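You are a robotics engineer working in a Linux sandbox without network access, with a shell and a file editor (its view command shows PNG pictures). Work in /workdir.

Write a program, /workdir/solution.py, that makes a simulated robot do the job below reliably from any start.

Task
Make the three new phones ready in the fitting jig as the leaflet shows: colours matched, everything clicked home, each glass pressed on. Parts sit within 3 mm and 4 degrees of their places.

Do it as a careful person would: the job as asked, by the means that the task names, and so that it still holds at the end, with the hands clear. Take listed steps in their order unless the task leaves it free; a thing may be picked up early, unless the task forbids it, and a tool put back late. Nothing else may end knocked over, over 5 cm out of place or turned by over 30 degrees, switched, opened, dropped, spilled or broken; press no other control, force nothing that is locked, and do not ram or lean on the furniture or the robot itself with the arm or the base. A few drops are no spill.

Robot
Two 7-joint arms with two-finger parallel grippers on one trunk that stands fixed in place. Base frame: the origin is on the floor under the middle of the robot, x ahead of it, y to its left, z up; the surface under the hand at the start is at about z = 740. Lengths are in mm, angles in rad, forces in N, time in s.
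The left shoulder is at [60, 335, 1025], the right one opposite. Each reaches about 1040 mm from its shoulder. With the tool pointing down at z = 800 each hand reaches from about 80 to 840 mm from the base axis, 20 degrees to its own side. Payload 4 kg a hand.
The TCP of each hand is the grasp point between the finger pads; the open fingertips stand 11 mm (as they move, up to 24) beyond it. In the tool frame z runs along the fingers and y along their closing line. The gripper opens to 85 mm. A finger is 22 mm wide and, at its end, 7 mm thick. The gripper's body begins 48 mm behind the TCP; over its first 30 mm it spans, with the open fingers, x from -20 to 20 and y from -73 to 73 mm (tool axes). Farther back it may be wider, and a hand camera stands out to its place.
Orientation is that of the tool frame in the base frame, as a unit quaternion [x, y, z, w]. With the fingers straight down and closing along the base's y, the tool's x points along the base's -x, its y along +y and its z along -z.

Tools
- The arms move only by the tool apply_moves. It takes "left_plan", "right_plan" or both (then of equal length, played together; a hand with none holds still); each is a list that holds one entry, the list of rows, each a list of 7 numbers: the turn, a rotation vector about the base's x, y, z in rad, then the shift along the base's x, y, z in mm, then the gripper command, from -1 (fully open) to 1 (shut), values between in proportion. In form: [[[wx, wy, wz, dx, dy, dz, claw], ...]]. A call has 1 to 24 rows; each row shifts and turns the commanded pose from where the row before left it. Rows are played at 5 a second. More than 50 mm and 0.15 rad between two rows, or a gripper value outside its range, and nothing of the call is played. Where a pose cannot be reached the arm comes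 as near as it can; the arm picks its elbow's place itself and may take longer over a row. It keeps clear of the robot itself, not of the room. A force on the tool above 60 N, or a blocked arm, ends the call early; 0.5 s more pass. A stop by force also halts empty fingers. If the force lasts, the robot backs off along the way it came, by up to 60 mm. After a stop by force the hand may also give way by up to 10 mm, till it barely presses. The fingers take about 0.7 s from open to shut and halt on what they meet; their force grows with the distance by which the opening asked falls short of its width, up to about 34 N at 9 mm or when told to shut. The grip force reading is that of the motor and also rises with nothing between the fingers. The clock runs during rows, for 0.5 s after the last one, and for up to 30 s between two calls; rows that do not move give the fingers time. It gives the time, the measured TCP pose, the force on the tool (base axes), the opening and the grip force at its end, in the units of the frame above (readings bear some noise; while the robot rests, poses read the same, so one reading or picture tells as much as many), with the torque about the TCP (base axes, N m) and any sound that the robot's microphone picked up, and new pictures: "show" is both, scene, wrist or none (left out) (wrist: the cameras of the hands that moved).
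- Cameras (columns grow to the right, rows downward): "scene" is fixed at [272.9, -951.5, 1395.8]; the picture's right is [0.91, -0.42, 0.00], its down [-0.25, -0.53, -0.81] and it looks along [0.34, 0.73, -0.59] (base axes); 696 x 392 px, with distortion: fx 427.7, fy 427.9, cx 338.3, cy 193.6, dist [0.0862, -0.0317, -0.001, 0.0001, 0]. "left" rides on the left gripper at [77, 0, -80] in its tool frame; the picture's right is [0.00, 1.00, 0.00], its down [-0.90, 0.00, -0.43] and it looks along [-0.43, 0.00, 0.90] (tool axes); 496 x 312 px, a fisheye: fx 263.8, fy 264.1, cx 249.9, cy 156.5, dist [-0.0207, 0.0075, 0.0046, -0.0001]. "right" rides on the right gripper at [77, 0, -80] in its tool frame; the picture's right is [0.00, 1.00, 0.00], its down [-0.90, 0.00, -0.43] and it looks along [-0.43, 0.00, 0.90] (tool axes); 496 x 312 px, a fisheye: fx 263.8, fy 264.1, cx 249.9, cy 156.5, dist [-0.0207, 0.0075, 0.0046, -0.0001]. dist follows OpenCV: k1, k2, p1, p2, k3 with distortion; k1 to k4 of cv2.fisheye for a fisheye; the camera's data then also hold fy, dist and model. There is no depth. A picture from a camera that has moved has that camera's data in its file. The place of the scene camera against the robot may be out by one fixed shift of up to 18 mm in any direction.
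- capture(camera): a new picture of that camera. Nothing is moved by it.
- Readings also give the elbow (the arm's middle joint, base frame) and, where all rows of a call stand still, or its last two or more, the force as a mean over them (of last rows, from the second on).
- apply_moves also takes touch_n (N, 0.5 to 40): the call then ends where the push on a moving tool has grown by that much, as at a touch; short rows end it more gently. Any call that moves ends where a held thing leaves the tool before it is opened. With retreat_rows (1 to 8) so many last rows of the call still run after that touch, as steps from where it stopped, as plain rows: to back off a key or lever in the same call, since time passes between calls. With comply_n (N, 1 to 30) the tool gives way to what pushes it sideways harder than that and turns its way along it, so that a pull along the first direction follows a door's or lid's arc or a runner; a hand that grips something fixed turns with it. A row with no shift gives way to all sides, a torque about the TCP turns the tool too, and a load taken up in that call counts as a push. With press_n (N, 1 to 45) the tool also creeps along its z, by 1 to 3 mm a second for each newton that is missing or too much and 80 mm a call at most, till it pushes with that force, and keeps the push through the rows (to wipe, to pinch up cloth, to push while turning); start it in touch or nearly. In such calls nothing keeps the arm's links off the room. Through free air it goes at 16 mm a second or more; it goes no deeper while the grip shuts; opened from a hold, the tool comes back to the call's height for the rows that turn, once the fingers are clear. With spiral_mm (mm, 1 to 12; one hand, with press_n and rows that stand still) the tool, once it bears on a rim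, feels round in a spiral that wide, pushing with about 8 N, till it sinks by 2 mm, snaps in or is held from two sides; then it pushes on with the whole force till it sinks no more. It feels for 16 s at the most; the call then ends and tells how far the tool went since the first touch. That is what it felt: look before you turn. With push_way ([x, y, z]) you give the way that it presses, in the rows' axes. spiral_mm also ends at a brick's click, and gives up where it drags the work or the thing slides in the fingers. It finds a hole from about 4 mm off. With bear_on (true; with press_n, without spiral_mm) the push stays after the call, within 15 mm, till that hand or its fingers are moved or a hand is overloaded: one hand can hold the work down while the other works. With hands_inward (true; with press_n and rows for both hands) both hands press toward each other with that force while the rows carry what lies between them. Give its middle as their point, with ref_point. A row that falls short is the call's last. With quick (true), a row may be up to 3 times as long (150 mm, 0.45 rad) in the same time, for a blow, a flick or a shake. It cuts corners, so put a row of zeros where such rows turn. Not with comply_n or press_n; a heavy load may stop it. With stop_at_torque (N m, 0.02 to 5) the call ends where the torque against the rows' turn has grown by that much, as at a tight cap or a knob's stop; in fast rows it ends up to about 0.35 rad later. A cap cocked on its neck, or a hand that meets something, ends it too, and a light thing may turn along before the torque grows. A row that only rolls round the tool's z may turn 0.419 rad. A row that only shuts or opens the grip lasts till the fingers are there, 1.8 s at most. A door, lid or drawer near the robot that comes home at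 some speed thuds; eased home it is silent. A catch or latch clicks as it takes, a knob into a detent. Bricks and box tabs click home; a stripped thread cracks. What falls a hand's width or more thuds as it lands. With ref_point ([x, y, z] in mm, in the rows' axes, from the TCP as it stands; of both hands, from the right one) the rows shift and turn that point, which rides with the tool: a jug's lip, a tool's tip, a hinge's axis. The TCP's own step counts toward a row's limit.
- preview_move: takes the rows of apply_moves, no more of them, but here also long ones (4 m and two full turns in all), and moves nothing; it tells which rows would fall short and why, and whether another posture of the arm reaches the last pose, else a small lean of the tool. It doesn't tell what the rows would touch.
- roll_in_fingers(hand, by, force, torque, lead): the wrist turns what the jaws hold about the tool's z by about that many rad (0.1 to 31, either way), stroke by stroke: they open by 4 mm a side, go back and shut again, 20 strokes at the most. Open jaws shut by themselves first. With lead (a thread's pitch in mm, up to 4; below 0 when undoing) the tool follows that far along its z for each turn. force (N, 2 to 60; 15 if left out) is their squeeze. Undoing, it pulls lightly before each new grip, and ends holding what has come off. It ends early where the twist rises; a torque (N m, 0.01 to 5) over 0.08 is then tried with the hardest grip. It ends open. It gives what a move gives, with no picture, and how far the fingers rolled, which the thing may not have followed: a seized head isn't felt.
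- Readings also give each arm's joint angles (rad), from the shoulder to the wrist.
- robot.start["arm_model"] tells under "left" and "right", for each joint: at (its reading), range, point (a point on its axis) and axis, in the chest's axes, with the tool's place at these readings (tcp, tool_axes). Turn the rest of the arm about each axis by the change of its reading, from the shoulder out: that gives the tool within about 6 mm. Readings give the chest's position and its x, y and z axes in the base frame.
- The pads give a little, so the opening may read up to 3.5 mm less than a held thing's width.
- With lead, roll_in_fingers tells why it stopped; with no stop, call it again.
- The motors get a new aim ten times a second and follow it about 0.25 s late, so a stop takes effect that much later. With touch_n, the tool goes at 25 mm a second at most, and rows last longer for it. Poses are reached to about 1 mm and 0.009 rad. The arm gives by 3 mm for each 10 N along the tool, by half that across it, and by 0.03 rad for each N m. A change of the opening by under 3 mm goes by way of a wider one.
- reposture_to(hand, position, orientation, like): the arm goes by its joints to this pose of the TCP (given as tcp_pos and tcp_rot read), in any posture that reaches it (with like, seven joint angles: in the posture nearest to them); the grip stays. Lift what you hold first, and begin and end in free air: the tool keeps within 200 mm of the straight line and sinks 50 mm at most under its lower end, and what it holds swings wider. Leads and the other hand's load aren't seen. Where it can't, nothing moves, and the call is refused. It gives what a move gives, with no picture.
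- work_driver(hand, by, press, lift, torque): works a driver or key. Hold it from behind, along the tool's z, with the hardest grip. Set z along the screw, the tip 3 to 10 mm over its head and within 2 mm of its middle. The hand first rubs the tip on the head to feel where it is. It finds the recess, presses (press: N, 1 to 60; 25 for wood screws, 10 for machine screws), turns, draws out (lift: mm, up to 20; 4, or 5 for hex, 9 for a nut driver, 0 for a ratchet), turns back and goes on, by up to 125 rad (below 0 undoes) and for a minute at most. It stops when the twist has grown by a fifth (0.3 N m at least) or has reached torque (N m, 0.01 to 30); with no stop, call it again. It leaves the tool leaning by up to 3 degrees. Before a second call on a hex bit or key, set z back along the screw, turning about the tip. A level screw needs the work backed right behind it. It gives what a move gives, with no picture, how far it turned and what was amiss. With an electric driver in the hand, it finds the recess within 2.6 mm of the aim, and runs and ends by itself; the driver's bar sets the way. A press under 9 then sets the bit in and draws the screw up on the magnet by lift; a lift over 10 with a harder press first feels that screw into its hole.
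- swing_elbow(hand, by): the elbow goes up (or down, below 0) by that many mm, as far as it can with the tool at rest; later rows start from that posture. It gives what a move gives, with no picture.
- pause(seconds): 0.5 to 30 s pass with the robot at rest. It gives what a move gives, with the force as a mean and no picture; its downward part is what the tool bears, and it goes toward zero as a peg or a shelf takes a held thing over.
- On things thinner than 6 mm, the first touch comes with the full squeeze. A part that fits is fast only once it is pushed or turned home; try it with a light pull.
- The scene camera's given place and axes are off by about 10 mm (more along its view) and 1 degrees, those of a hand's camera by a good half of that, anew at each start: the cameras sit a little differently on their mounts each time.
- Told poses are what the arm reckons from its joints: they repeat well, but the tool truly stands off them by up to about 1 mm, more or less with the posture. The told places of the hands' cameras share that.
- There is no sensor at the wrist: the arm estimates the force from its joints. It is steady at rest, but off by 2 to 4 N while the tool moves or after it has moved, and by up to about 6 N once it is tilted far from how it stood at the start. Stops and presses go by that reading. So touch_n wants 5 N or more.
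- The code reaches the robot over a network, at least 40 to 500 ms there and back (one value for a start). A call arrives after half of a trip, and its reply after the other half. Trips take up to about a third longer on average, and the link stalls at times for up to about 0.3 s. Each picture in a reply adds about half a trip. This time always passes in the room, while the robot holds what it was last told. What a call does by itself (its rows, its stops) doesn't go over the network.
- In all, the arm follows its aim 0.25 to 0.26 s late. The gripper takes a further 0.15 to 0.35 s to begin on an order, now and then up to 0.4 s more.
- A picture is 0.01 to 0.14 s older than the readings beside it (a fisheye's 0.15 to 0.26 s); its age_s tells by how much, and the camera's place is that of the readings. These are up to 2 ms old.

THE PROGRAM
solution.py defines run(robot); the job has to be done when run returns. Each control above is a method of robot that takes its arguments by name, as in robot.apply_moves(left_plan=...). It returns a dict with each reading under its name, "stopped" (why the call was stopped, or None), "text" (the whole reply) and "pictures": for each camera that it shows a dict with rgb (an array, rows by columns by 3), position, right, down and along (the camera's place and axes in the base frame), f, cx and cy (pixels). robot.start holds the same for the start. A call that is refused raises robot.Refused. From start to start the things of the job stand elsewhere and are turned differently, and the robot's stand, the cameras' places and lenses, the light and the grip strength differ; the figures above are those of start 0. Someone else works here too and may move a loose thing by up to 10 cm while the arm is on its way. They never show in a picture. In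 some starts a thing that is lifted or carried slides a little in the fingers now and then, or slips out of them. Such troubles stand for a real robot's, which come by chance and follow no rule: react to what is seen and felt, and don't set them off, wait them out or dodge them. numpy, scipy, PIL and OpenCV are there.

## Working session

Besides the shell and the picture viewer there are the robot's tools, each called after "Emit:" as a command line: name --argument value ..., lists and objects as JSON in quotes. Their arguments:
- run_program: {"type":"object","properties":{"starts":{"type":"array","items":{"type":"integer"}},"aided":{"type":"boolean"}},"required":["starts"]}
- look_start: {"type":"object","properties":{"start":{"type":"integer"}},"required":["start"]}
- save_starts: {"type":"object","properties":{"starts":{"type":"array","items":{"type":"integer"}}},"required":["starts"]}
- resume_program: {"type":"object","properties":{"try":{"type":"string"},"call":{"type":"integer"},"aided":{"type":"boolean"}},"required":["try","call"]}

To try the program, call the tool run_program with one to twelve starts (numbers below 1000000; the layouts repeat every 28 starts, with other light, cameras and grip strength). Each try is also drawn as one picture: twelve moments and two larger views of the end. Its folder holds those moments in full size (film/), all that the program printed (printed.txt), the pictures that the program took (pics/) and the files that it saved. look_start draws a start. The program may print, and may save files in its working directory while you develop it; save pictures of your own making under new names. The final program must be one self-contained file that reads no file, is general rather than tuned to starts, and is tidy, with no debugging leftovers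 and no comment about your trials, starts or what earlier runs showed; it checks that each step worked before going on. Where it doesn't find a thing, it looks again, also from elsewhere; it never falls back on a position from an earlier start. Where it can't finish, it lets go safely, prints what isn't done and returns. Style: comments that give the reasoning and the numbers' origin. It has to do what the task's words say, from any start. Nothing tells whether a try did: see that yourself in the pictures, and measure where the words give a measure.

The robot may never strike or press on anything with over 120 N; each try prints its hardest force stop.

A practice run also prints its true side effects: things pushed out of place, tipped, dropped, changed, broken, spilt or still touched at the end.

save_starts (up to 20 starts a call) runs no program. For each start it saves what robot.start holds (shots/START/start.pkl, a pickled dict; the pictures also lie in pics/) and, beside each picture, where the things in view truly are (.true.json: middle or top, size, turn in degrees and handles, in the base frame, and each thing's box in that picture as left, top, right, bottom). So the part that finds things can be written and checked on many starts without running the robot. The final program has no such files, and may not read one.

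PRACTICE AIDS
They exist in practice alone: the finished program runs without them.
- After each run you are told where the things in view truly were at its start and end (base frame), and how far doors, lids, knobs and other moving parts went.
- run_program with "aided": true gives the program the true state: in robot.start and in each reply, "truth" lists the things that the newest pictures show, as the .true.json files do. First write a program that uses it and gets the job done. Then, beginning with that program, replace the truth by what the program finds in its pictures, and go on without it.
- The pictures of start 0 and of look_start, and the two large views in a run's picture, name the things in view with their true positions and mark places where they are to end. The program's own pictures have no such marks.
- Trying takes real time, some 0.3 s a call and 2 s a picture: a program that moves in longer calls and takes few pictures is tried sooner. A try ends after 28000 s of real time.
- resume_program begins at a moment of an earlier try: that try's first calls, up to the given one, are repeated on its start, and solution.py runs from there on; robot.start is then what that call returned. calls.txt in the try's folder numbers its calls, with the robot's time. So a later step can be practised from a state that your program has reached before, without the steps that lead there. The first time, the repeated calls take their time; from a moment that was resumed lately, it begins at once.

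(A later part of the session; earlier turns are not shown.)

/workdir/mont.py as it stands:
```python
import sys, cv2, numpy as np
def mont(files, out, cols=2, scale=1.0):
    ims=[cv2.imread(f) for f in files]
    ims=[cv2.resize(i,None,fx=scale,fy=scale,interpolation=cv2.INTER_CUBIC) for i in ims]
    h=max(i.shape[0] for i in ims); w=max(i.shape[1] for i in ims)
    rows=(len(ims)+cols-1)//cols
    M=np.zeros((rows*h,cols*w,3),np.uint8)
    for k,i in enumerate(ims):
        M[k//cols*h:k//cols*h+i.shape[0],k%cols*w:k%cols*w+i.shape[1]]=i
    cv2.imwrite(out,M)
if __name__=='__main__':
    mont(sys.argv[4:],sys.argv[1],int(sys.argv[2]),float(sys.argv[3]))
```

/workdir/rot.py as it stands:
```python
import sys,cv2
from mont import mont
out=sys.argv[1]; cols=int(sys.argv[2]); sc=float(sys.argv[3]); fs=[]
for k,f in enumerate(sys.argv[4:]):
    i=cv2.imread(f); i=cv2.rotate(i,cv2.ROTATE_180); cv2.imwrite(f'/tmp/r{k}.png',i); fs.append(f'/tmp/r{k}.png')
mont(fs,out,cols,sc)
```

```bash
cd /workdir; cat > lib1.py <<'E'
import numpy as np, cv2, pickle
from scipy.spatial.transform import Rotation as Rot
np.set_printoptions(precision=2,suppress=True,linewidth=160)
DOWN = np.diag([-1.0, 1.0, -1.0])
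def Rz(a): return Rot.from_rotvec([0,0,a]).as_matrix()
def Ry(a): return Rot.from_rotvec([0,a,0]).as_matrix()
def Rx(a): return Rot.from_rotvec([a,0,0]).as_matrix()
def down(yaw=0.0): return Rz(yaw)@DOWN
def reach(w): return float(np.interp(w,[0,14,28,40,50,62,75,85],[23.9,24.2,23.6,22.4,20.8,18.2,14.6,11.0]))
STD=('time','tcp_pos','tcp_rot','wrist_force','mean force','torque','gripper_width','grasp_force','joint angles','elbow','joints allow','chest ')
class Arm:
    def __init__(s, robot, h):
        s.r=robot; s.h=h; s.last=robot.start; s.sync()
        s.claw=1.0 if s.last[h+'_grasp_force']>5 else 1-2*min(85,s.w)/85
    def sync(s): s.p=s.pos.copy(); s.R=s.rot.copy()
    @property
    def pos(s): return np.array(s.last[s.h+'_tcp_pos'],float)
    @property
    def rot(s): return Rot.from_quat(s.last[s.h+'_tcp_rot']).as_matrix()
    @property
    def w(s): return s.last[s.h+'_gripper_width']
    def rows(s,rows,**kw):
        s.last=s.r.apply_moves(**{s.h+'_plan':[[list(map(float,r)) for r in rows]]},**kw)
        for r in rows:
            s.p=s.p+r[3:6]; s.R=Rot.from_rotvec(r[:3]).as_matrix()@s.R
        ex=[x for x in s.last['text'].split('\n') if not any(k in x.split(':')[0] for k in STD)]
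        if ex: print('   >>',[e[:260] for e in ex])
        if s.last['stopped'] or 'press_n' in kw:
            ax=s.R[:,2] if 'press_n' in kw else np.array(rows[0][3:6],float)
            if np.linalg.norm(ax)>0:
                ax=ax/np.linalg.norm(ax); s.p=s.p+ax*((s.pos-s.p)@ax)
            if np.linalg.norm(s.p-s.pos)>1.5 or 'spiral_mm' in kw: s.p=s.pos.copy()
        return s.last
    def go(s,p,R=None,step=45,claw=None,hold=0,**kw):
        if claw is not None: s.claw=claw
        d=np.array(p,float)-s.p
        w=np.zeros(3) if R is None else Rot.from_matrix(R@s.R.T).as_rotvec()
        n=int(max(1,np.ceil(np.linalg.norm(d)/step),np.ceil(np.linalg.norm(w)/0.14)))
        rows=[[*(w/n),*(d/n),s.claw]]*n+[[0,0,0,0,0,0,s.claw]]*hold
        for i in range(0,len(rows),24):
            s.rows(rows[i:i+24],**kw)
            if s.last['stopped']: break
        return s.last
    def by(s,d,**kw): return s.go(s.p+d,**kw)
    def grip(s,c):
        s.claw=c
        return s.rows([[0,0,0,0,0,0,c]])
    def width(s,w): return s.grip(1-2*w/85.)
    def press(s,n,rows=5,**kw): return s.rows([[0,0,0,0,0,0,s.claw]]*rows,press_n=n,**kw)
    def shot(s,name=None,cam=None):
        cam=cam or s.h
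        r=s.r.capture(camera=cam)
        p=r['pictures'][cam]
        if name:
            cv2.imwrite(name+'.png',p['rgb'][:,:,::-1])
            pickle.dump({'pic':p,'truth':r.get('truth'),'last':{k:v for k,v in s.last.items() if k!='pictures'}},open(name+'.pkl','wb'))
        s.truth=r.get('truth')
        return p
    def tr(s,*names):
        for t in s.truth or []:
            if any(n in t['name'] for n in names) and np.hypot(*(np.array(t['centre'])-s.pos)[:2])<90: print('     ',t)
    def look(s,target,dist,R,**kw):
        al=R@np.array([-0.43,0,0.903])
        return s.go(np.array(target)-dist*al-R@np.array([77,0,-80.]),R,**kw)
    def st(s,tag=''):
        l=s.last; h=s.h
        print(tag,'t',l['time'],h[0],l[h+'_tcp_pos'],'err',s.pos-s.p,Rot.from_matrix(s.rot@s.R.T).as_rotvec()*1000,'F',l[h+'_wrist_force'],'w',l[h+'_gripper_width'],'g',l[h+'_grasp_force'])
E
cat lib1.py > solution.py; cat >> solution.py <<'E'
def run(robot):
    L=Arm(robot,'left'); Rr=Arm(robot,'right')
    Rr.go([450,-400,1000],DOWN); Rr.st()
    a=L
    a.go([572,-14.5,820],DOWN,claw=0.6); a.go([572,-14.5,782]); a.st()
    a.by([0,0,-15],step=1,touch_n=6); a.st('jig')
    a.by([0,0,40])
    yaw=np.radians(2); c=np.array([554,193,0])+Rz(yaw)@[-7.5+27,0,0]
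    a.go(c+[0,0,820],down(yaw),claw=1-2*76/85); a.st()
    a.go(c+[0,0,740+18.2+0.8],step=20,hold=1); a.st(); a.shot('k0')
    a.width(56); a.st('grip'); a.shot('k1')
    a.by([0,0,50],step=15,hold=1); a.st(); a.shot('k2'); a.tr('case')
    t=np.array([572+27,85.5,0])
    a.go(t+[0,0,810],down(0.001)); a.st()
    a.go(t+[0,0,780],step=15,hold=1); a.st(); a.shot('k3'); a.tr('case')
    a.by([0,0,-15],step=1,touch_n=6); a.st('touch'); a.shot('k4'); a.tr('case')
    a.press(12); a.st('press'); a.shot('k5'); a.tr('case')
    a.by([0,0,2]);a.st()
    a.width(72); a.by([0,0,50],hold=1); a.st(); a.shot('k6'); a.tr('case')
    c=np.array([712,197,0.])
    a.go(c+[0,0,830],down(0),claw=1-2*72/85); a.st()
    a.go(c+[0,0,751+19.3+2],step=20,hold=1); a.st(); a.shot('k7')
    a.grip(1); a.st('grip')
    a.by([0,0,50],step=15,hold=1); a.st(); a.shot('k8'); a.tr('phone')
    t=np.array([572,85.5,0])
    a.go(t+[0,0,820],down(0.001)); a.st()
    a.go(t+[0,0,785],step=15,hold=1); a.st(); a.shot('k9'); a.tr('phone')
    a.by([0,0,-15],step=1,touch_n=6); a.st('touch'); a.shot('k10'); a.tr('case','phone')
    for n in (10,20,30):
        a.press(n); a.st('press'); a.shot('k11'); a.tr('case','phone')
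E
```

```text
(no output)
```

Emit:
run_program --starts '[2]' --aided true

```text
start 2: the program ran to its end; ended at 56 s after 40 calls; force stops 0; side effects: fit case is still touched; fit phone is still touched; picture: runs/006_start2/film.png
truly, at the start (base frame, mm): compact case middle [554.0, 193.0, 743.0], turned -88.0 degrees; screen glass middle [710.0, -250.0, 757.0], turned -88.0 degrees; compact case middle [549.0, 406.0, 743.0], turned -73.0 degrees; screen glass middle [767.0, -465.0, 755.0], turned 137.0 degrees; compact case middle [522.0, 295.0, 743.0], turned -86.0 degrees; screen glass middle [608.0, -522.0, 749.0], turned -71.0 degrees; compact phone middle [712.0, 373.0, 755.0], turned -90.0 degrees; front bumper middle [564.0, -232.0, 754.0], turned -90.0 degrees; strap button middle [454.0, 113.0, 750.0], turned 71.0 degrees; compact phone middle [712.0, 285.0, 755.0], turned -90.0 degrees; front bumper middle [564.0, -322.0, 754.0], turned -90.0 degrees; strap button middle [670.0, -128.0, 750.0], turned -49.0 degrees; compact phone middle [712.0, 197.0, 755.0], turned -90.0 degrees; front bumper middle [564.0, -412.0, 754.0], turned -90.0 degrees; strap button middle [667.0, 127.0, 750.0], turned 37.0 degrees; hand strap middle [716.0, -104.0, 748.0]
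truly, at the end (base frame, mm): compact case middle [580.0, 85.0, 755.0], turned -90.0 degrees; screen glass middle [710.0, -250.0, 757.0], turned -88.0 degrees; compact case middle [549.0, 406.0, 743.0], turned -73.0 degrees; screen glass middle [767.0, -465.0, 755.0], turned 137.0 degrees; compact case middle [522.0, 295.0, 743.0], turned -86.0 degrees; screen glass middle [608.0, -522.0, 749.0], turned -71.0 degrees; compact phone middle [712.0, 373.0, 755.0], turned -90.0 degrees; front bumper middle [564.0, -232.0, 754.0], turned -90.0 degrees; strap button middle [454.0, 113.0, 750.0], turned 71.0 degrees; compact phone middle [712.0, 285.0, 755.0], turned -90.0 degrees; front bumper middle [564.0, -322.0, 754.0], turned -90.0 degrees; strap button middle [670.0, -128.0, 750.0], turned -49.0 degrees; compact phone middle [572.0, 84.0, 762.0], turned -90.0 degrees; front bumper middle [564.0, -412.0, 754.0], turned -90.0 degrees; strap button middle [667.0, 126.0, 750.0], turned 36.0 degrees; hand strap middle [694.0, 144.0, 744.0]
41.5 l [712.0, 197.1, 815.4] err [ 0.   0.1 -6.9] [ 2. -2. -0.] F [0.3, -1.3, -0.4] w 56.8 g 35.6
      {'name': 'compact phone', 'centre': [712.0, 285.0, 755.0], 'size': [57.0, 122.0, 8.0], 'yaw': -90.0, 'tilt': 0, 'foot_top_z': [751.0, 759.0]}
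      {'name': 'compact phone', 'centre': [712.0, 197.0, 805.0], 'size': [57.0, 122.0, 8.0], 'yaw': -90.0, 'tilt': 0, 'foot_top_z': [801.0, 809.0]}
 t 43.5 l [571.8, 85.5, 812.6] err [-0.2  0.  -7.4] [ 4. -4.  1.] F [-1.0, -0.4, 0.7] w 56.8 g 35.7
 t 45.1 l [571.7, 85.3, 777.8] err [-0.3 -0.2 -7.2] [ 2. -2. -1.] F [0.8, 1.4, 0.7] w 56.8 g 35.7
      {'name': 'compact phone', 'centre': [572.0, 85.0, 767.0], 'size': [57.0, 122.0, 8.0], 'yaw': -90.0, 'tilt': 0, 'foot_top_z': [763.0, 772.0]}
   >> ["stopped in row 10 (left hand): the force on the tool changed by as much as was asked; the commanded pose now lies on the row's line, as far along as the tool got"]
touch t 48.3 l [572.2, 85.0, 773.0] err [ 0.2 -0.5  0. ] [ 2. -2. -1.] F [0.6, 0.7, 1.4] w 56.8 g 35.3
      {'name': 'compact case', 'centre': [580.0, 85.0, 755.0], 'size': [62.0, 142.0, 7.0], 'yaw': -90.0, 'tilt': 0, 'foot_top_z': [752.0, 759.0]}
      {'name': 'compact phone', 'centre': [572.0, 85.0, 763.0], 'size': [57.0, 122.0, 8.0], 'yaw': -90.0, 'tilt': 0, 'foot_top_z': [758.0, 767.0]}
press t 50.6 l [572.3, 84.9, 772.7] err [ 0.3 -0.6  0. ] [ 2. -4.  1.] F [-1.7, 2.0, 9.3] w 56.8 g 35.2
      {'name': 'compact case', 'centre': [580.0, 85.0, 755.0], 'size': [62.0, 142.0, 7.0], 'yaw': -90.0, 'tilt': 0, 'foot_top_z': [752.0, 759.0]}
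      {'name': 'compact phone', 'centre': [572.0, 85.0, 762.0], 'size': [57.0, 122.0, 8.0], 'yaw': -90.0, 'tilt': 0, 'foot_top_z': [758.0, 767.0]}
press t 52.9 l [572.4, 84.8, 772.5] err [ 0.4 -0.7  0. ] [ 2. -6.  1.] F [-4.3, 3.2, 18.8] w 56.8 g 35.8
      {'name': 'compact case', 'centre': [580.0, 85.0, 755.0], 'size': [62.0, 142.0, 7.0], 'yaw': -90.0, 'tilt': 0, 'foot_top_z': [752.0, 759.0]}
      {'name': 'compact phone', 'centre': [572.0, 85.0, 762.0], 'size': [57.0, 122.0, 8.0], 'yaw': -90.0, 'tilt': 0, 'foot_top_z': [758.0, 767.0]}
press t 55.2 l [572.4, 84.7, 772.4] err [ 0.4 -0.8  0. ] [ 2. -6.  1.] F [-7.8, 5.3, 29.2] w 56.8 g 35.8
      {'name': 'compact case', 'centre': [580.0, 85.0, 755.0], 'size': [62.0, 142.0, 7.0], 'yaw': -90.0, 'tilt': 0, 'foot_top_z': [752.0, 759.0]}
      {'name': 'compact phone', 'centre': [572.0, 84.0, 762.0], 'size': [57.0, 122.0, 8.0], 'yaw': -90.0, 'tilt': 0, 'foot_top_z': [758.0, 766.0]}
```

```bash
cd /workdir; cat runs/006_start2/printed.txt | cut -c1-260; python3 rot.py v/a.png 3 1.3 runs/006_start2/k{0,2,3,4,6,7,8,9,11}.png
```

```text
 t 2.2 r [449.8, -399.8, 1001.2] err [-0.2  0.2  1.2] [ 2. -2.  2.] F [-0.2, -0.4, 0.1] w 85.2 g 0.1
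 t 5.7 l [571.4, -15.1, 781.7] err [-0.6 -0.6 -0.3] [6. 0. 2.] F [-0.1, -0.7, 0.9] w 17.2 g 0.0
   >> ["stopped in row 11 (left hand): the force on the tool changed by as much as was asked; the commanded pose now lies on the row's line, as far along as the tool got"]
jig t 8.7 l [571.9, -14.7, 776.4] err [-0.1 -0.2  0. ] [6. 0. 2.] F [-1.2, -0.3, 1.0] w 17.2 g 0.1
 t 12.2 l [573.8, 193.2, 819.7] err [ 0.31 -0.48 -0.3 ] [ 0.07 -4.   -0.91] F [-0.5, 0.0, 0.5] w 75.6 g 0.1
 t 14.8 l [573.2, 193.6, 758.1] err [-0.29 -0.08 -0.9 ] [ 0.    0.   -0.91] F [0.5, 0.6, 1.7] w 75.6 g 0.1
grip t 17.2 l [573.2, 193.6, 758.6] err [-0.29 -0.08 -0.4 ] [ 0.    0.   -0.91] F [0.7, 1.1, 1.4] w 62.0 g 20.3
 t 19.4 l [573.7, 192.9, 809.0] err [ 0.21 -0.78 -0.  ] [ 0.    0.   -0.91] F [-0.8, -1.0, -0.2] w 62.0 g 20.8
      {'name': 'compact case', 'centre': [555.0, 192.0, 794.0], 'size': [62.0, 142.0, 7.0], 'yaw': -88.0, 'tilt': 1, 'foot_top_z': [790.0, 798.0]}
 t 21.3 l [599.6, 84.8, 808.6] err [ 0.6 -0.7 -1.4] [ 8. -2.  1.] F [0.0, -0.7, -0.7] w 62.0 g 20.7
 t 22.7 l [598.7, 85.1, 779.9] err [-0.3 -0.4 -0.1] [ 2. -2. -1.] F [0.2, -0.4, -0.7] w 62.0 g 20.3
      {'name': 'compact case', 'centre': [580.0, 85.0, 765.0], 'size': [62.0, 142.0, 7.0], 'yaw': -90.0, 'tilt': 0, 'foot_top_z': [761.0, 769.0]}
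   >> ["stopped in row 13 (left hand): the force on the tool changed by as much as was asked; the commanded pose now lies on the row's line, as far along as the tool got"]
touch t 26.6 l [599.5, 84.8, 770.5] err [ 0.5 -0.7  0. ] [ 2. -2. -1.] F [0.0, 0.5, 1.3] w 62.0 g 20.0
      {'name': 'compact case', 'centre': [580.0, 85.0, 756.0], 'size': [62.0, 142.0, 7.0], 'yaw': -90.0, 'tilt': 0, 'foot_top_z': [752.0, 760.0]}
press t 28.9 l [599.5, 84.8, 770.4] err [ 0.5 -0.7  0. ] [ 0.  0. -1.] F [-4.0, 2.7, 12.3] w 62.0 g 20.6
      {'name': 'compact case', 'centre': [580.0, 85.0, 756.0], 'size': [62.0, 142.0, 7.0], 'yaw': -90.0, 'tilt': 0, 'foot_top_z': [752.0, 759.0]}
 t 30.4 l [599.4, 84.9, 770.4] err [ 0.4 -0.6 -2. ] [ 0.  0. -1.] F [-3.2, 1.8, 9.3] w 62.0 g 21.0
 t 33.6 l [598.7, 85.8, 815.6] err [-0.3  0.3 -6.8] [ 2. -2.  1.] F [-0.2, 0.4, 0.7] w 72.0 g 0.1
      {'name': 'compact case', 'centre': [580.0, 85.0, 755.0], 'size': [62.0, 142.0, 7.0], 'yaw': -90.0, 'tilt': 0, 'foot_top_z': [752.0, 759.0]}
 t 35.7 l [712.0, 196.4, 822.3] err [ 0.  -0.6 -7.7] [-2.  2. -2.] F [-1.6, -2.0, 0.3] w 72.0 g 0.1
 t 37.3 l [712.2, 197.2, 765.1] err [ 0.2  0.2 -7.2] [ 2. -2. -0.] F [-0.7, 0.8, 1.3] w 72.0 g 0.2
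grip t 39.6 l [712.2, 196.9, 765.6] err [ 0.2 -0.1 -6.7] [ 2. -2. -0.] F [-0.6, 0.5, 1.4] w 56.8 g 35.8
 t 41.5 l [712.0, 197.1, 815.4] err [ 0.   0.1 -6.9] [ 2. -2. -0.] F [0.3, -1.3, -0.4] w 56.8 g 35.6
      {'name': 'compact phone', 'centre': [712.0, 285.0, 755.0], 'size': [57.0, 122.0, 8.0], 'yaw': -90.0, 'tilt': 0, 'foot_top_z': [751.0, 759.0]}
      {'name': 'compact phone', 'centre': [712.0, 197.0, 805.0], 'size': [57.0, 122.0, 8.0], 'yaw': -90.0, 'tilt': 0, 'foot_top_z': [801.0, 809.0]}
 t 43.5 l [571.8, 85.5, 812.6] err [-0.2  0.  -7.4] [ 4. -4.  1.] F [-1.0, -0.4, 0.7] w 56.8 g 35.7
 t 45.1 l [571.7, 85.3, 777.8] err [-0.3 -0.2 -7.2] [ 2. -2. -1.] F [0.8, 1.4, 0.7] w 56.8 g 35.7
      {'name': 'compact phone', 'centre': [572.0, 85.0, 767.0], 'size': [57.0, 122.0, 8.0], 'yaw': -90.0, 'tilt': 0, 'foot_top_z': [763.0, 772.0]}
   >> ["stopped in row 10 (left hand): the force on the tool changed by as much as was asked; the commanded pose now lies on the row's line, as far along as the tool got"]
touch t 48.3 l [572.2, 85.0, 773.0] err [ 0.2 -0.5  0. ] [ 2. -2. -1.] F [0.6, 0.7, 1.4] w 56.8 g 35.3
      {'name': 'compact case', 'centre': [580.0, 85.0, 755.0], 'size': [62.0, 142.0, 7.0], 'yaw': -90.0, 'tilt': 0, 'foot_top_z': [752.0, 759.0]}
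      {'name': 'compact phone', 'centre': [572.0, 85.0, 763.0], 'size': [57.0, 122.0, 8.0], 'yaw': -90.0, 'tilt': 0, 'foot_top_z': [758.0, 767.0]}
press t 50.6 l [572.3, 84.9, 772.7] err [ 0.3 -0.6  0. ] [ 2. -4.  1.] F [-1.7, 2.0, 9.3] w 56.8 g 35.2
      {'name': 'compact case', 'centre': [580.0, 85.0, 755.0], 'size': [62.0, 142.0, 7.0], 'yaw': -90.0, 'tilt': 0, 'foot_top_z': [752.0, 759.0]}
      {'name': 'compact phone', 'centre': [572.0, 85.0, 762.0], 'size': [57.0, 122.0, 8.0], 'yaw': -90.0, 'tilt': 0, 'foot_top_z': [758.0, 767.0]}
press t 52.9 l [572.4, 84.8, 772.5] err [ 0.4 -0.7  0. ] [ 2. -6.  1.] F [-4.3, 3.2, 18.8] w 56.8 g 35.8
      {'name': 'compact case', 'centre': [580.0, 85.0, 755.0], 'size': [62.0, 142.0, 7.0], 'yaw': -90.0, 'tilt': 0, 'foot_top_z': [752.0, 759.0]}
      {'name': 'compact phone', 'centre': [572.0, 85.0, 762.0], 'size': [57.0, 122.0, 8.0], 'yaw': -90.0, 'tilt': 0, 'foot_top_z': [758.0, 767.0]}
press t 55.2 l [572.4, 84.7, 772.4] err [ 0.4 -0.8  0. ] [ 2. -6.  1.] F [-7.8, 5.3, 29.2] w 56.8 g 35.8
      {'name': 'compact case', 'centre': [580.0, 85.0, 755.0], 'size': [62.0, 142.0, 7.0], 'yaw': -90.0, 'tilt': 0, 'foot_top_z': [752.0, 759.0]}
      {'name': 'compact phone', 'centre': [572.0, 84.0, 762.0], 'size': [57.0, 122.0, 8.0], 'yaw': -90.0, 'tilt': 0, 'foot_top_z': [758.0, 766.0]}
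```

View /workdir/v/a.png

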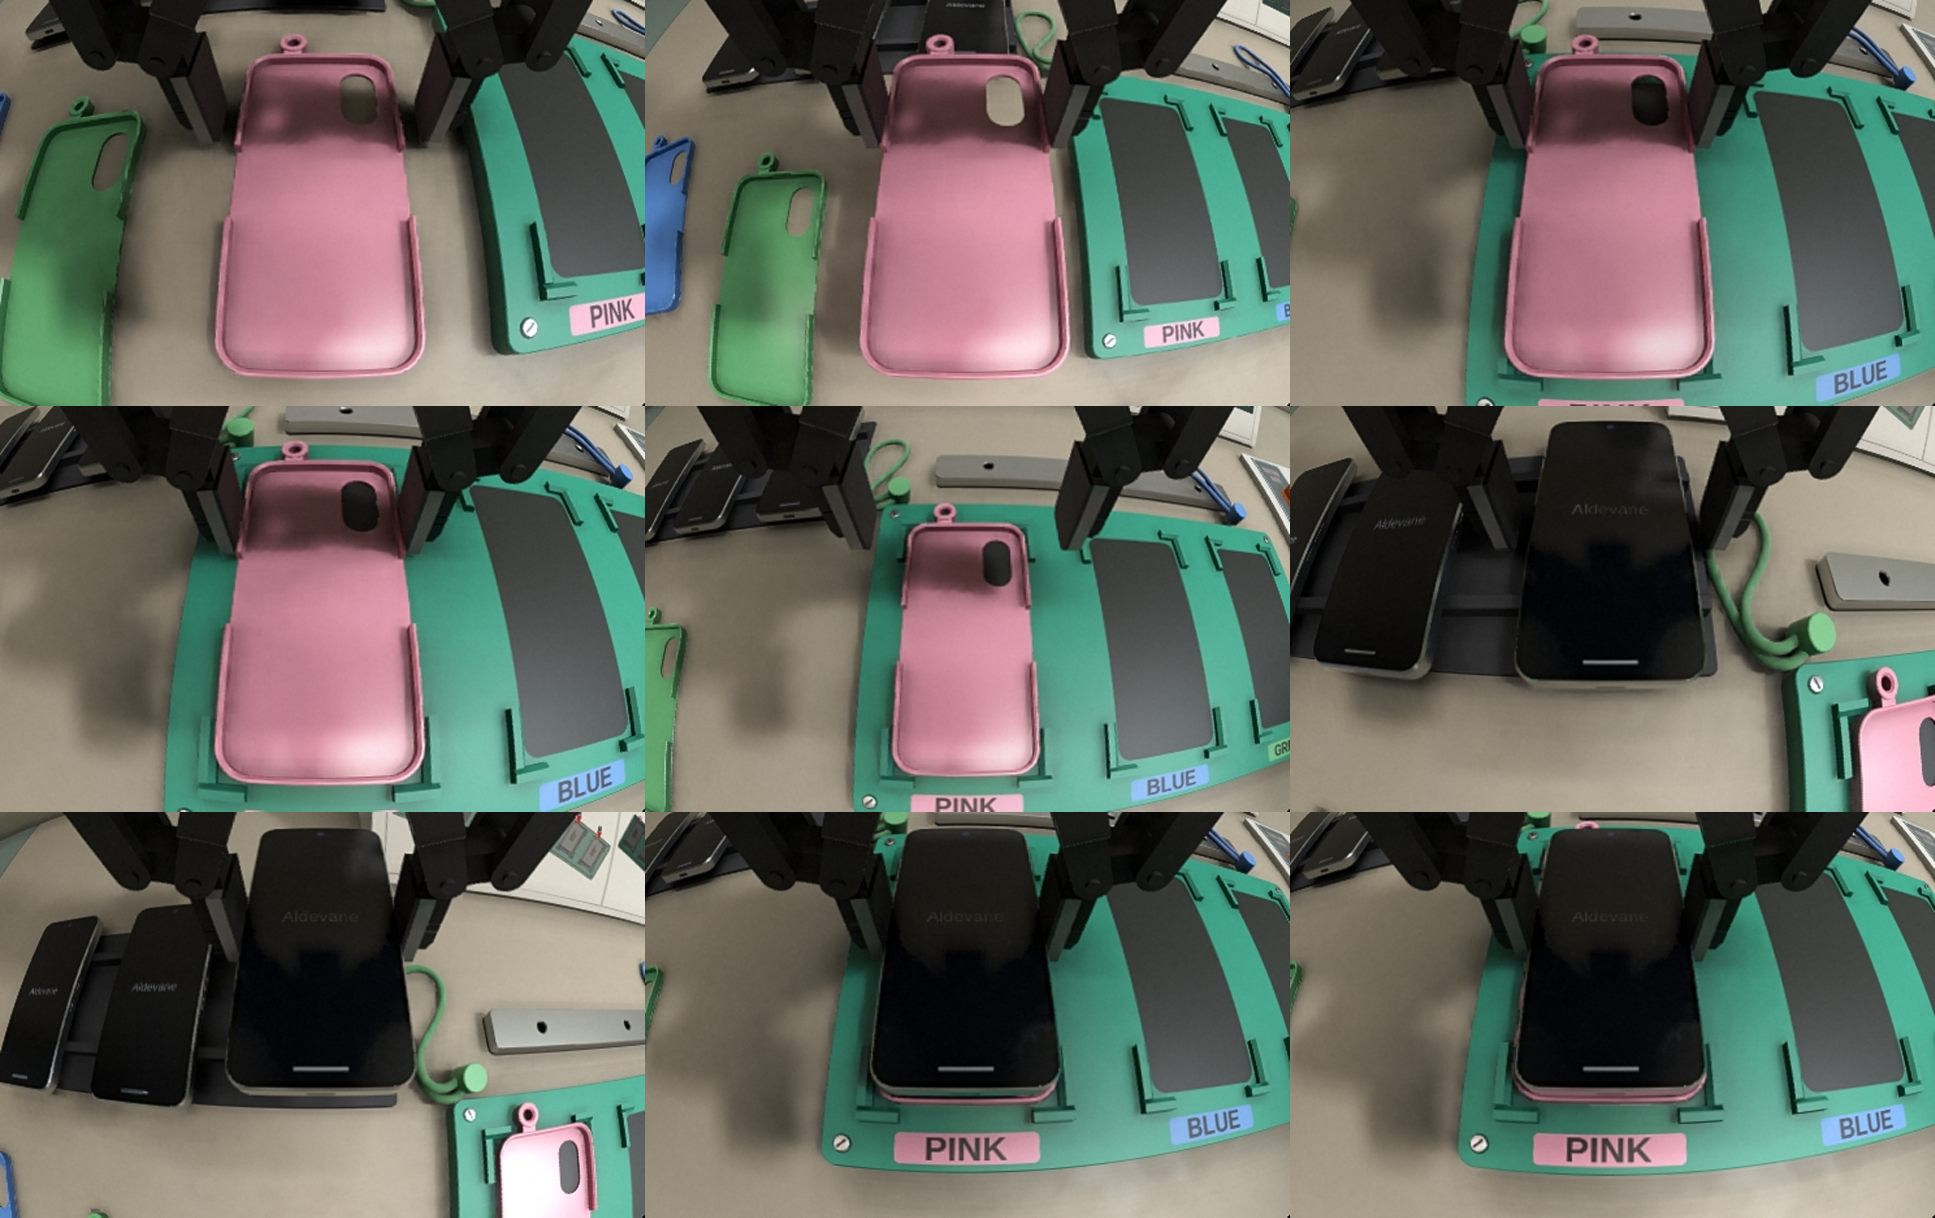

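```bash
cd /workdir; cat lib1.py > solution.py; cat >> solution.py <<'E'
def run(robot):
    L=Arm(robot,'left'); Rr=Arm(robot,'right')
    Rr.go([450,-400,1000],DOWN); Rr.st()
    a=L
    yaw=np.radians(2); c=np.array([554,193,0])+Rz(yaw)@[-7.5+27,0,0]
    a.go(c+[0,0,820],down(yaw),claw=1-2*76/85); a.st()
    a.go(c+[0,0,740+18.2+1.5],step=20,hold=1); a.st()
    a.width(56); a.st('grip')
    a.by([0,0,50],step=15,hold=1)
    t=np.array([572+27,85.5,0])
    a.go(t+[0,0,810],down(0.001))
    a.go(t+[0,0,780],step=15,hold=1); a.st()
    a.by([0,0,-15],step=1,touch_n=6); a.st('touch')
    a.width(72); a.by([0,0,50],hold=1); a.st(); a.shot('k6'); a.tr('case')
    c=np.array([712,197,0.])
    a.go(c+[0,0,830],down(0),claw=1-2*72/85); a.st()
    a.go(c+[0,0,751+19.3+1.5],step=20,hold=1); a.st()
    a.grip(1); a.st('grip')
    a.by([0,0,50],step=15,hold=1); a.st(); a.shot('k8'); a.tr('phone')
    t=np.array([572,85.5,0])
    a.go(t+[0,0,820],down(0.001)); a.st()
    a.go(t+[0,0,785],step=15,hold=1); a.st()
    a.by([0,0,-15],step=1,touch_n=6); a.st('touch'); a.shot('k10'); a.tr('case','phone')
    for n in (10,20,30):
        a.press(n); a.st('press'); a.shot('k11'); a.tr('phone')
    a.width(70);  a.by([0,0,60],hold=1); a.st(); a.sync(); a.shot('k12'); a.tr('phone')
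    a.go([450,400,900],DOWN)
    a=Rr
    c=np.array([564,-232,0.])
    a.go(c+[0,0,830],down(0),claw=1-2*74/85); a.st()
    a.go(c+[0,0,751+18.2+0.5],step=20,hold=1); a.st()
    a.width(56); a.st('grip')
    a.by([0,0,50],step=15,hold=1); a.st(); a.shot('k13'); a.tr('bumper')
    a.go(t+[0,0,820],down(0.001)); a.st()
    a.go(t+[0,0,788],step=15,hold=1); a.st()
    a.by([0,0,-15],step=1,touch_n=6); a.st('touch'); a.shot('k14'); a.tr('bumper')
    for n in (10,20,30):
        a.press(n); a.st('press'); a.shot('k15'); a.tr('bumper')
    a.width(74);  a.by([0,0,60],hold=1); a.st(); a.sync(); a.shot('k16'); a.tr('bumper')
    c=np.array([710,-250,0.]); yaw=np.radians(2)
    a.go(c+[0,0,830],down(yaw),claw=1-2*25/85); a.st()
    a.go(c+[0,0,748+24+5],step=20,hold=1); a.st()
    a.grip(1); a.st('grip')
    a.by([0,0,50],step=15,hold=1); a.st(); a.shot('k17'); a.tr('glass')
    a.go(t+[0,0,830],down(0.001)); a.st()
    a.go(t+[0,0,798],step=15,hold=1); a.st()
    a.by([0,0,-15],step=1,touch_n=6); a.st('touch'); a.shot('k18'); a.tr('glass')
    for n in (10,20,30):
        a.press(n); a.st('press'); a.shot('k19'); a.tr('glass')
    a.width(20);  a.by([0,0,60],hold=1); a.st(); a.sync(); a.shot('k20'); a.tr('glass')
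E
```

```text
(no output)
```

Emit:
run_program --starts '[2]' --aided true

```text
start 2: the program ran to its end; ended at 104 s after 66 calls; force stops 0; side effects: none; picture: runs/007_start2/film.png
truly, at the start (base frame, mm): compact case middle [554.0, 193.0, 743.0], turned -88.0 degrees; screen glass middle [710.0, -250.0, 757.0], turned -88.0 degrees; compact case middle [549.0, 406.0, 743.0], turned -73.0 degrees; screen glass middle [767.0, -465.0, 755.0], turned 137.0 degrees; compact case middle [522.0, 295.0, 743.0], turned -86.0 degrees; screen glass middle [608.0, -522.0, 749.0], turned -71.0 degrees; compact phone middle [712.0, 373.0, 755.0], turned -90.0 degrees; front bumper middle [564.0, -232.0, 754.0], turned -90.0 degrees; strap button middle [454.0, 113.0, 750.0], turned 71.0 degrees; compact phone middle [712.0, 285.0, 755.0], turned -90.0 degrees; front bumper middle [564.0, -322.0, 754.0], turned -90.0 degrees; strap button middle [670.0, -128.0, 750.0], turned -49.0 degrees; compact phone middle [712.0, 197.0, 755.0], turned -90.0 degrees; front bumper middle [564.0, -412.0, 754.0], turned -90.0 degrees; strap button middle [667.0, 127.0, 750.0], turned 37.0 degrees; hand strap middle [716.0, -104.0, 748.0]
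truly, at the end (base frame, mm): compact case middle [580.0, 85.0, 755.0], turned -90.0 degrees; screen glass middle [574.0, 86.0, 771.0], turned -90.0 degrees; compact case middle [549.0, 406.0, 743.0], turned -73.0 degrees; screen glass middle [767.0, -465.0, 755.0], turned 137.0 degrees; compact case middle [522.0, 295.0, 743.0], turned -86.0 degrees; screen glass middle [608.0, -522.0, 749.0], turned -71.0 degrees; compact phone middle [712.0, 373.0, 755.0], turned -90.0 degrees; front bumper middle [573.0, 85.0, 762.0], turned -90.0 degrees; strap button middle [454.0, 113.0, 750.0], turned 71.0 degrees; compact phone middle [712.0, 285.0, 755.0], turned -90.0 degrees; front bumper middle [564.0, -322.0, 754.0], turned -90.0 degrees; strap button middle [670.0, -128.0, 750.0], turned -49.0 degrees; compact phone middle [573.0, 85.0, 758.0], turned -90.0 degrees; front bumper middle [564.0, -412.0, 754.0], turned -90.0 degrees; strap button middle [667.0, 127.0, 750.0], turned 37.0 degrees; hand strap middle [694.0, 144.0, 744.0]
0.0
      {'name': 'front bumper', 'centre': [573.0, 85.0, 762.0], 'size': [62.0, 127.0, 5.0], 'yaw': -90.0, 'tilt': 0, 'foot_top_z': [759.0, 764.0]}
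 t 77.8 r [709.4, -249.2, 829.9] err [-0.6  0.8 -0.1] [ 7.86  8.14 -0.91] F [-0.2, 0.6, 1.7] w 24.8 g 0.1
 t 79.5 r [710.0, -249.7, 777.2] err [0.  0.3 0.2] [3.93 4.07 7.09] F [0.5, 0.2, -0.4] w 24.8 g 0.1
grip t 80.8 r [709.9, -249.6, 777.1] err [-0.1  0.4  0.1] [3.93 4.07 7.09] F [0.4, 0.0, -0.2] w 2.0 g 29.7
 t 82.7 r [709.8, -249.5, 826.6] err [-0.2  0.5 -0.4] [3.93 4.07 7.09] F [0.4, -0.7, 0.0] w 2.0 g 29.5
      {'name': 'screen glass', 'centre': [710.0, -249.0, 807.0], 'size': [52.0, 117.0, 19.0], 'yaw': -88.0, 'tilt': 0, 'foot_top_z': [797.0, 816.0]}
      {'name': 'glass stand', 'centre': [713.0, -330.0, 744.0], 'size': [240.0, 128.0, 8.0], 'yaw': -88.0, 'tilt': 0, 'foot_top_z': [740.0, 748.0]}
 t 86.5 r [572.3, 85.9, 829.8] err [ 0.3  0.4 -0.2] [10.   -3.99  1.  ] F [0.4, -1.0, -0.1] w 2.0 g 29.5
 t 88.8 r [572.2, 86.7, 797.2] err [ 0.2  1.2 -0.8] [6. 0. 1.] F [-0.4, -2.0, 0.0] w 2.0 g 29.1
   >> ['heard: pop', "stopped in row 10 (right hand): the force on the tool changed by as much as was asked; the commanded pose now lies on the row's line, as far along as the tool got"]
touch t 91.7 r [572.1, 86.5, 791.7] err [0.1 1.  0. ] [8. 0. 1.] F [-0.4, -0.3, 2.4] w 2.0 g 29.7
      {'name': 'screen glass', 'centre': [573.0, 87.0, 772.0], 'size': [52.0, 117.0, 19.0], 'yaw': -90.0, 'tilt': 1, 'foot_top_z': [762.0, 782.0]}
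press t 94.0 r [572.2, 86.4, 791.5] err [0.2 0.9 0. ] [10.  0.  1.] F [-2.8, -3.0, 9.5] w 2.0 g 29.3
      {'name': 'screen glass', 'centre': [573.0, 87.0, 772.0], 'size': [52.0, 117.0, 19.0], 'yaw': -90.0, 'tilt': 1, 'foot_top_z': [762.0, 782.0]}
press t 96.3 r [572.2, 86.4, 791.4] err [0.2 0.9 0. ] [12.   -1.99  1.  ] F [-6.3, -5.8, 20.9] w 2.0 g 29.5
      {'name': 'screen glass', 'centre': [573.0, 87.0, 772.0], 'size': [52.0, 117.0, 19.0], 'yaw': -90.0, 'tilt': 1, 'foot_top_z': [761.0, 782.0]}
press t 98.5 r [572.3, 86.4, 791.3] err [0.3 0.9 0. ] [12.   -1.99  1.  ] F [-9.5, -9.3, 30.9] w 2.0 g 29.2
      {'name': 'screen glass', 'centre': [573.0, 87.0, 771.0], 'size': [52.0, 117.0, 19.0], 'yaw': -90.0, 'tilt': 1, 'foot_top_z': [761.0, 782.0]}
 t 103.0 r [572.1, 86.2, 831.1] err [  0.1   0.7 -20.2] [4. 0. 1.] F [0.4, -1.0, 0.7] w 20.0 g 0.0
      {'name': 'screen glass', 'centre': [574.0, 86.0, 771.0], 'size': [52.0, 117.0, 19.0], 'yaw': -90.0, 'tilt': 0, 'foot_top_z': [762.0, 780.0]}
```

```bash
cd /workdir; sed -e "s/'size': [^]]*], //" -e "s/the force on the tool changed.*got/TOUCH/" runs/007_start2/printed.txt | cut -c1-200 | head -62; python3 rot.py v/a.png 3 1.3 runs/007_start2/k{10,12,13,14,15,16,17,19,20}.png
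```

```text
 t 2.2 r [449.8, -399.8, 1001.2] err [-0.2  0.2  1.2] [ 2. -2.  2.] F [-0.2, -0.4, 0.1] w 85.2 g 0.1
 t 4.2 l [573.5, 193.6, 819.5] err [ 0.01 -0.08 -0.5 ] [3.96 2.07 3.09] F [-0.1, -1.6, 1.5] w 76.4 g 0.1
 t 6.0 l [573.7, 193.9, 760.0] err [0.21 0.22 0.3 ] [2.   0.03 1.09] F [-0.6, -0.8, 0.8] w 76.4 g 0.0
grip t 7.4 l [573.7, 194.0, 760.1] err [0.21 0.32 0.4 ] [2.   0.03 1.09] F [-0.8, -0.6, 0.8] w 61.6 g 21.4
 t 12.0 l [599.1, 85.9, 779.9] err [ 0.1  0.4 -0.1] [-2. -0.  5.] F [-0.5, -0.8, -0.7] w 61.6 g 20.8
   >> ["stopped in row 12 (left hand): TOUCH"]
touch t 15.3 l [599.1, 85.5, 772.0] err [0.1 0.  0. ] [-2. -0.  5.] F [-0.1, 1.3, 0.3] w 61.6 g 20.5
 t 18.1 l [599.0, 86.3, 822.1] err [0.  0.8 0.1] [-2. -0.  5.] F [-0.6, -0.2, 0.1] w 72.0 g 0.2
      {'name': 'compact case', 'centre': [580.0, 85.0, 755.0], 'yaw': -90.0, 'tilt': 0, 'foot_top_z': [752.0, 759.0]}
 t 20.1 l [712.3, 197.7, 830.3] err [0.3 0.7 0.3] [-6.  4.  6.] F [1.3, -0.6, 1.8] w 72.0 g 0.1
 t 21.7 l [711.7, 197.5, 771.8] err [-0.3  0.5 -0. ] [0. 0. 6.] F [-1.3, -1.0, -0.4] w 72.0 g 0.1
grip t 23.8 l [711.8, 197.3, 771.9] err [-0.2  0.3  0.1] [-2. -0. -2.] F [-0.3, -1.0, -0.6] w 56.8 g 35.8
 t 25.7 l [711.8, 197.0, 821.9] err [-0.2  0.   0.1] [-2. -0. -2.] F [0.5, 0.4, 0.5] w 56.8 g 35.9
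      {'name': 'compact phone', 'centre': [712.0, 285.0, 755.0], 'yaw': -90.0, 'tilt': 0, 'foot_top_z': [751.0, 759.0]}
      {'name': 'compact phone', 'centre': [712.0, 197.0, 805.0], 'yaw': -90.0, 'tilt': 0, 'foot_top_z': [801.0, 809.0]}
 t 27.9 l [571.6, 86.0, 819.9] err [-0.4  0.5 -0.1] [-2.  2. -3.] F [-0.4, 0.7, 0.3] w 56.8 g 35.8
 t 29.5 l [571.2, 85.7, 785.1] err [-0.8  0.2  0.1] [-2. -0. -3.] F [-2.1, -0.1, -0.3] w 56.8 g 35.7
   >> ["stopped in row 13 (left hand): TOUCH"]
touch t 32.9 l [572.1, 85.8, 775.7] err [0.1 0.3 0. ] [-2. -0. -3.] F [-1.3, -1.9, 2.5] w 56.8 g 35.4
      {'name': 'compact case', 'centre': [579.0, 85.0, 755.0], 'yaw': -90.0, 'tilt': 0, 'foot_top_z': [752.0, 759.0]}
      {'name': 'compact phone', 'centre': [572.0, 85.0, 759.0], 'yaw': -90.0, 'tilt': 0, 'foot_top_z': [755.0, 763.0]}
   >> ['heard: snap']
press t 35.2 l [572.6, 85.5, 774.5] err [0.6 0.  0. ] [-2. -2. -3.] F [-2.7, -0.5, 8.8] w 56.8 g 36.4
      {'name': 'compact phone', 'centre': [573.0, 85.0, 758.0], 'yaw': -90.0, 'tilt': 0, 'foot_top_z': [753.0, 762.0]}
press t 37.5 l [573.1, 85.2, 774.4] err [ 1.1 -0.3  0. ] [-2. -4. -1.] F [-4.8, 0.7, 19.6] w 56.8 g 35.7
      {'name': 'compact phone', 'centre': [573.0, 85.0, 758.0], 'yaw': -90.0, 'tilt': 0, 'foot_top_z': [753.0, 762.0]}
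press t 39.8 l [572.9, 85.0, 774.2] err [ 0.9 -0.5  0. ] [-2. -4. -1.] F [-8.2, 2.5, 29.4] w 56.8 g 36.0
      {'name': 'compact phone', 'centre': [573.0, 85.0, 758.0], 'yaw': -90.0, 'tilt': 0, 'foot_top_z': [753.0, 762.0]}
 t 44.3 l [572.0, 85.4, 817.2] err [  0.   -0.1 -17. ] [-2. -2. -1.] F [-0.2, -0.8, 0.1] w 70.4 g 0.1
      {'name': 'compact phone', 'centre': [573.0, 85.0, 758.0], 'yaw': -90.0, 'tilt': 0, 'foot_top_z': [754.0, 762.0]}
 t 50.0 r [564.3, -233.0, 831.7] err [ 0.3 -1.   1.7] [0. 0. 0.] F [0.4, -1.2, 0.7] w 74.4 g 0.1
 t 52.5 r [564.5, -232.8, 770.0] err [ 0.5 -0.8  0.3] [0. 0. 0.] F [-0.8, -0.1, 2.0] w 74.4 g 0.1
grip t 54.1 r [564.5, -232.7, 770.1] err [ 0.5 -0.7  0.4] [0. 0. 0.] F [0.1, -0.4, 1.9] w 61.6 g 20.8
 t 55.9 r [564.3, -232.5, 821.1] err [ 0.3 -0.5  1.4] [0. 0. 0.] F [0.1, 0.1, -0.9] w 61.6 g 21.1
      {'name': 'front bumper', 'centre': [564.0, -233.0, 804.0], 'yaw': -90.0, 'tilt': 0, 'foot_top_z': [802.0, 807.0]}
      {'name': 'front bumper', 'centre': [564.0, -322.0, 754.0], 'yaw': -90.0, 'tilt': 0, 'foot_top_z': [751.0, 756.0]}
      {'name': 'bumper rest', 'centre': [564.0, -322.0, 745.0], 'yaw': -90.0, 'tilt': 0, 'foot_top_z': [740.0, 751.0]}
 t 58.8 r [572.4, 85.5, 819.7] err [ 0.4  0.  -0.3] [-4. -0. -1.] F [-1.2, -0.9, 0.1] w 61.6 g 20.9
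 t 60.4 r [572.4, 85.0, 788.2] err [ 0.4 -0.5  0.2] [ 0.  0. -1.] F [0.8, -0.7, 1.9] w 61.6 g 21.0
   >> ['heard: snap', "stopped in row 15 (right hand): TOUCH"]
touch t 64.2 r [572.1, 85.3, 778.6] err [ 0.1 -0.2  0. ] [ 0.  0. -1.] F [0.8, 0.0, 0.4] w 61.6 g 21.2
      {'name': 'front bumper', 'centre': [572.0, 85.0, 762.0], 'yaw': -90.0, 'tilt': 0, 'foot_top_z': [759.0, 764.0]}
press t 66.5 r [572.7, 85.6, 778.5] err [0.7 0.1 0. ] [ 2. -2. -1.] F [-2.2, -3.2, 9.4] w 61.6 g 20.6
      {'name': 'front bumper', 'centre': [572.0, 86.0, 761.0], 'yaw': -90.0, 'tilt': 0, 'foot_top_z': [759.0, 764.0]}
press t 68.8 r [573.2, 85.6, 778.3] err [1.2 0.1 0. ] [ 2. -4. -3.] F [-5.2, -4.7, 20.9] w 61.6 g 20.7
      {'name': 'front bumper', 'centre': [573.0, 86.0, 761.0], 'yaw': -90.0, 'tilt': 0, 'foot_top_z': [759.0, 764.0]}
press t 71.0 r [575.0, 85.7, 770.6] err [0. 0. 0.] [  0. -10.  -3.] F [-3.7, -7.2, 25.2] w 61.6 g 20.9
      {'name': 'front bumper', 'centre': [573.0, 85.0, 762.0], 'yaw': -90.0, 'tilt': 0, 'foot_top_z': [759.0, 764.0]}
 t 74.8 r [572.3, 85.2, 811.8] err [ -2.7  -0.5 -18.8] [-4. -2. -3.] F [0.9, -0.6, 0.2] w 74.0 g 0.0
      {'name': 'front bumper', 'centre': [573.0, 85.0, 762.0], 'yaw': -90.0, 'tilt': 0, 'foot_top_z': [759.0, 764.0]}
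 t 77.8 r [709.4, -249.2, 829.9] err [-0.6  0.8 -0.1] [ 7.86  8.14 -0.91] F [-0.2, 0.6, 1.7] w 24.8 g 0.1
 t 79.5 r [710.0, -249.7, 777.2] err [0.  0.3 0.2] [3.93 4.07 7.09] F [0.5, 0.2, -0.4] w 24.8 g 0.1
grip t 80.8 r [709.9, -249.6, 777.1] err [-0.1  0.4  0.1] [3.93 4.07 7.09] F [0.4, 0.0, -0.2] w 2.0 g 29.7
 t 82.7 r [709.8, -249.5, 826.6] err [-0.2  0.5 -0.4] [3.93 4.07 7.09] F [0.4, -0.7, 0.0] w 2.0 g 29.5
      {'name': 'screen glass', 'centre': [710.0, -249.0, 807.0], 'yaw': -88.0, 'tilt': 0, 'foot_top_z': [797.0, 816.0]}
      {'name': 'glass stand', 'centre': [713.0, -330.0, 744.0], 'yaw': -88.0, 'tilt': 0, 'foot_top_z': [740.0, 748.0]}
 t 86.5 r [572.3, 85.9, 829.8] err [ 0.3  0.4 -0.2] [10.   -3.99  1.  ] F [0.4, -1.0, -0.1] w 2.0 g 29.5
 t 88.8 r [572.2, 86.7, 797.2] err [ 0.2  1.2 -0.8] [6. 0. 1.] F [-0.4, -2.0, 0.0] w 2.0 g 29.1
   >> ['heard: pop', "stopped in row 10 (right hand): TOUCH"]
touch t 91.7 r [572.1, 86.5, 791.7] err [0.1 1.  0. ] [8. 0. 1.] F [-0.4, -0.3, 2.4] w 2.0 g 29.7
      {'name': 'screen glass', 'centre': [573.0, 87.0, 772.0], 'yaw': -90.0, 'tilt': 1, 'foot_top_z': [762.0, 782.0]}
press t 94.0 r [572.2, 86.4, 791.5] err [0.2 0.9 0. ] [10.  0.  1.] F [-2.8, -3.0, 9.5] w 2.0 g 29.3
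```

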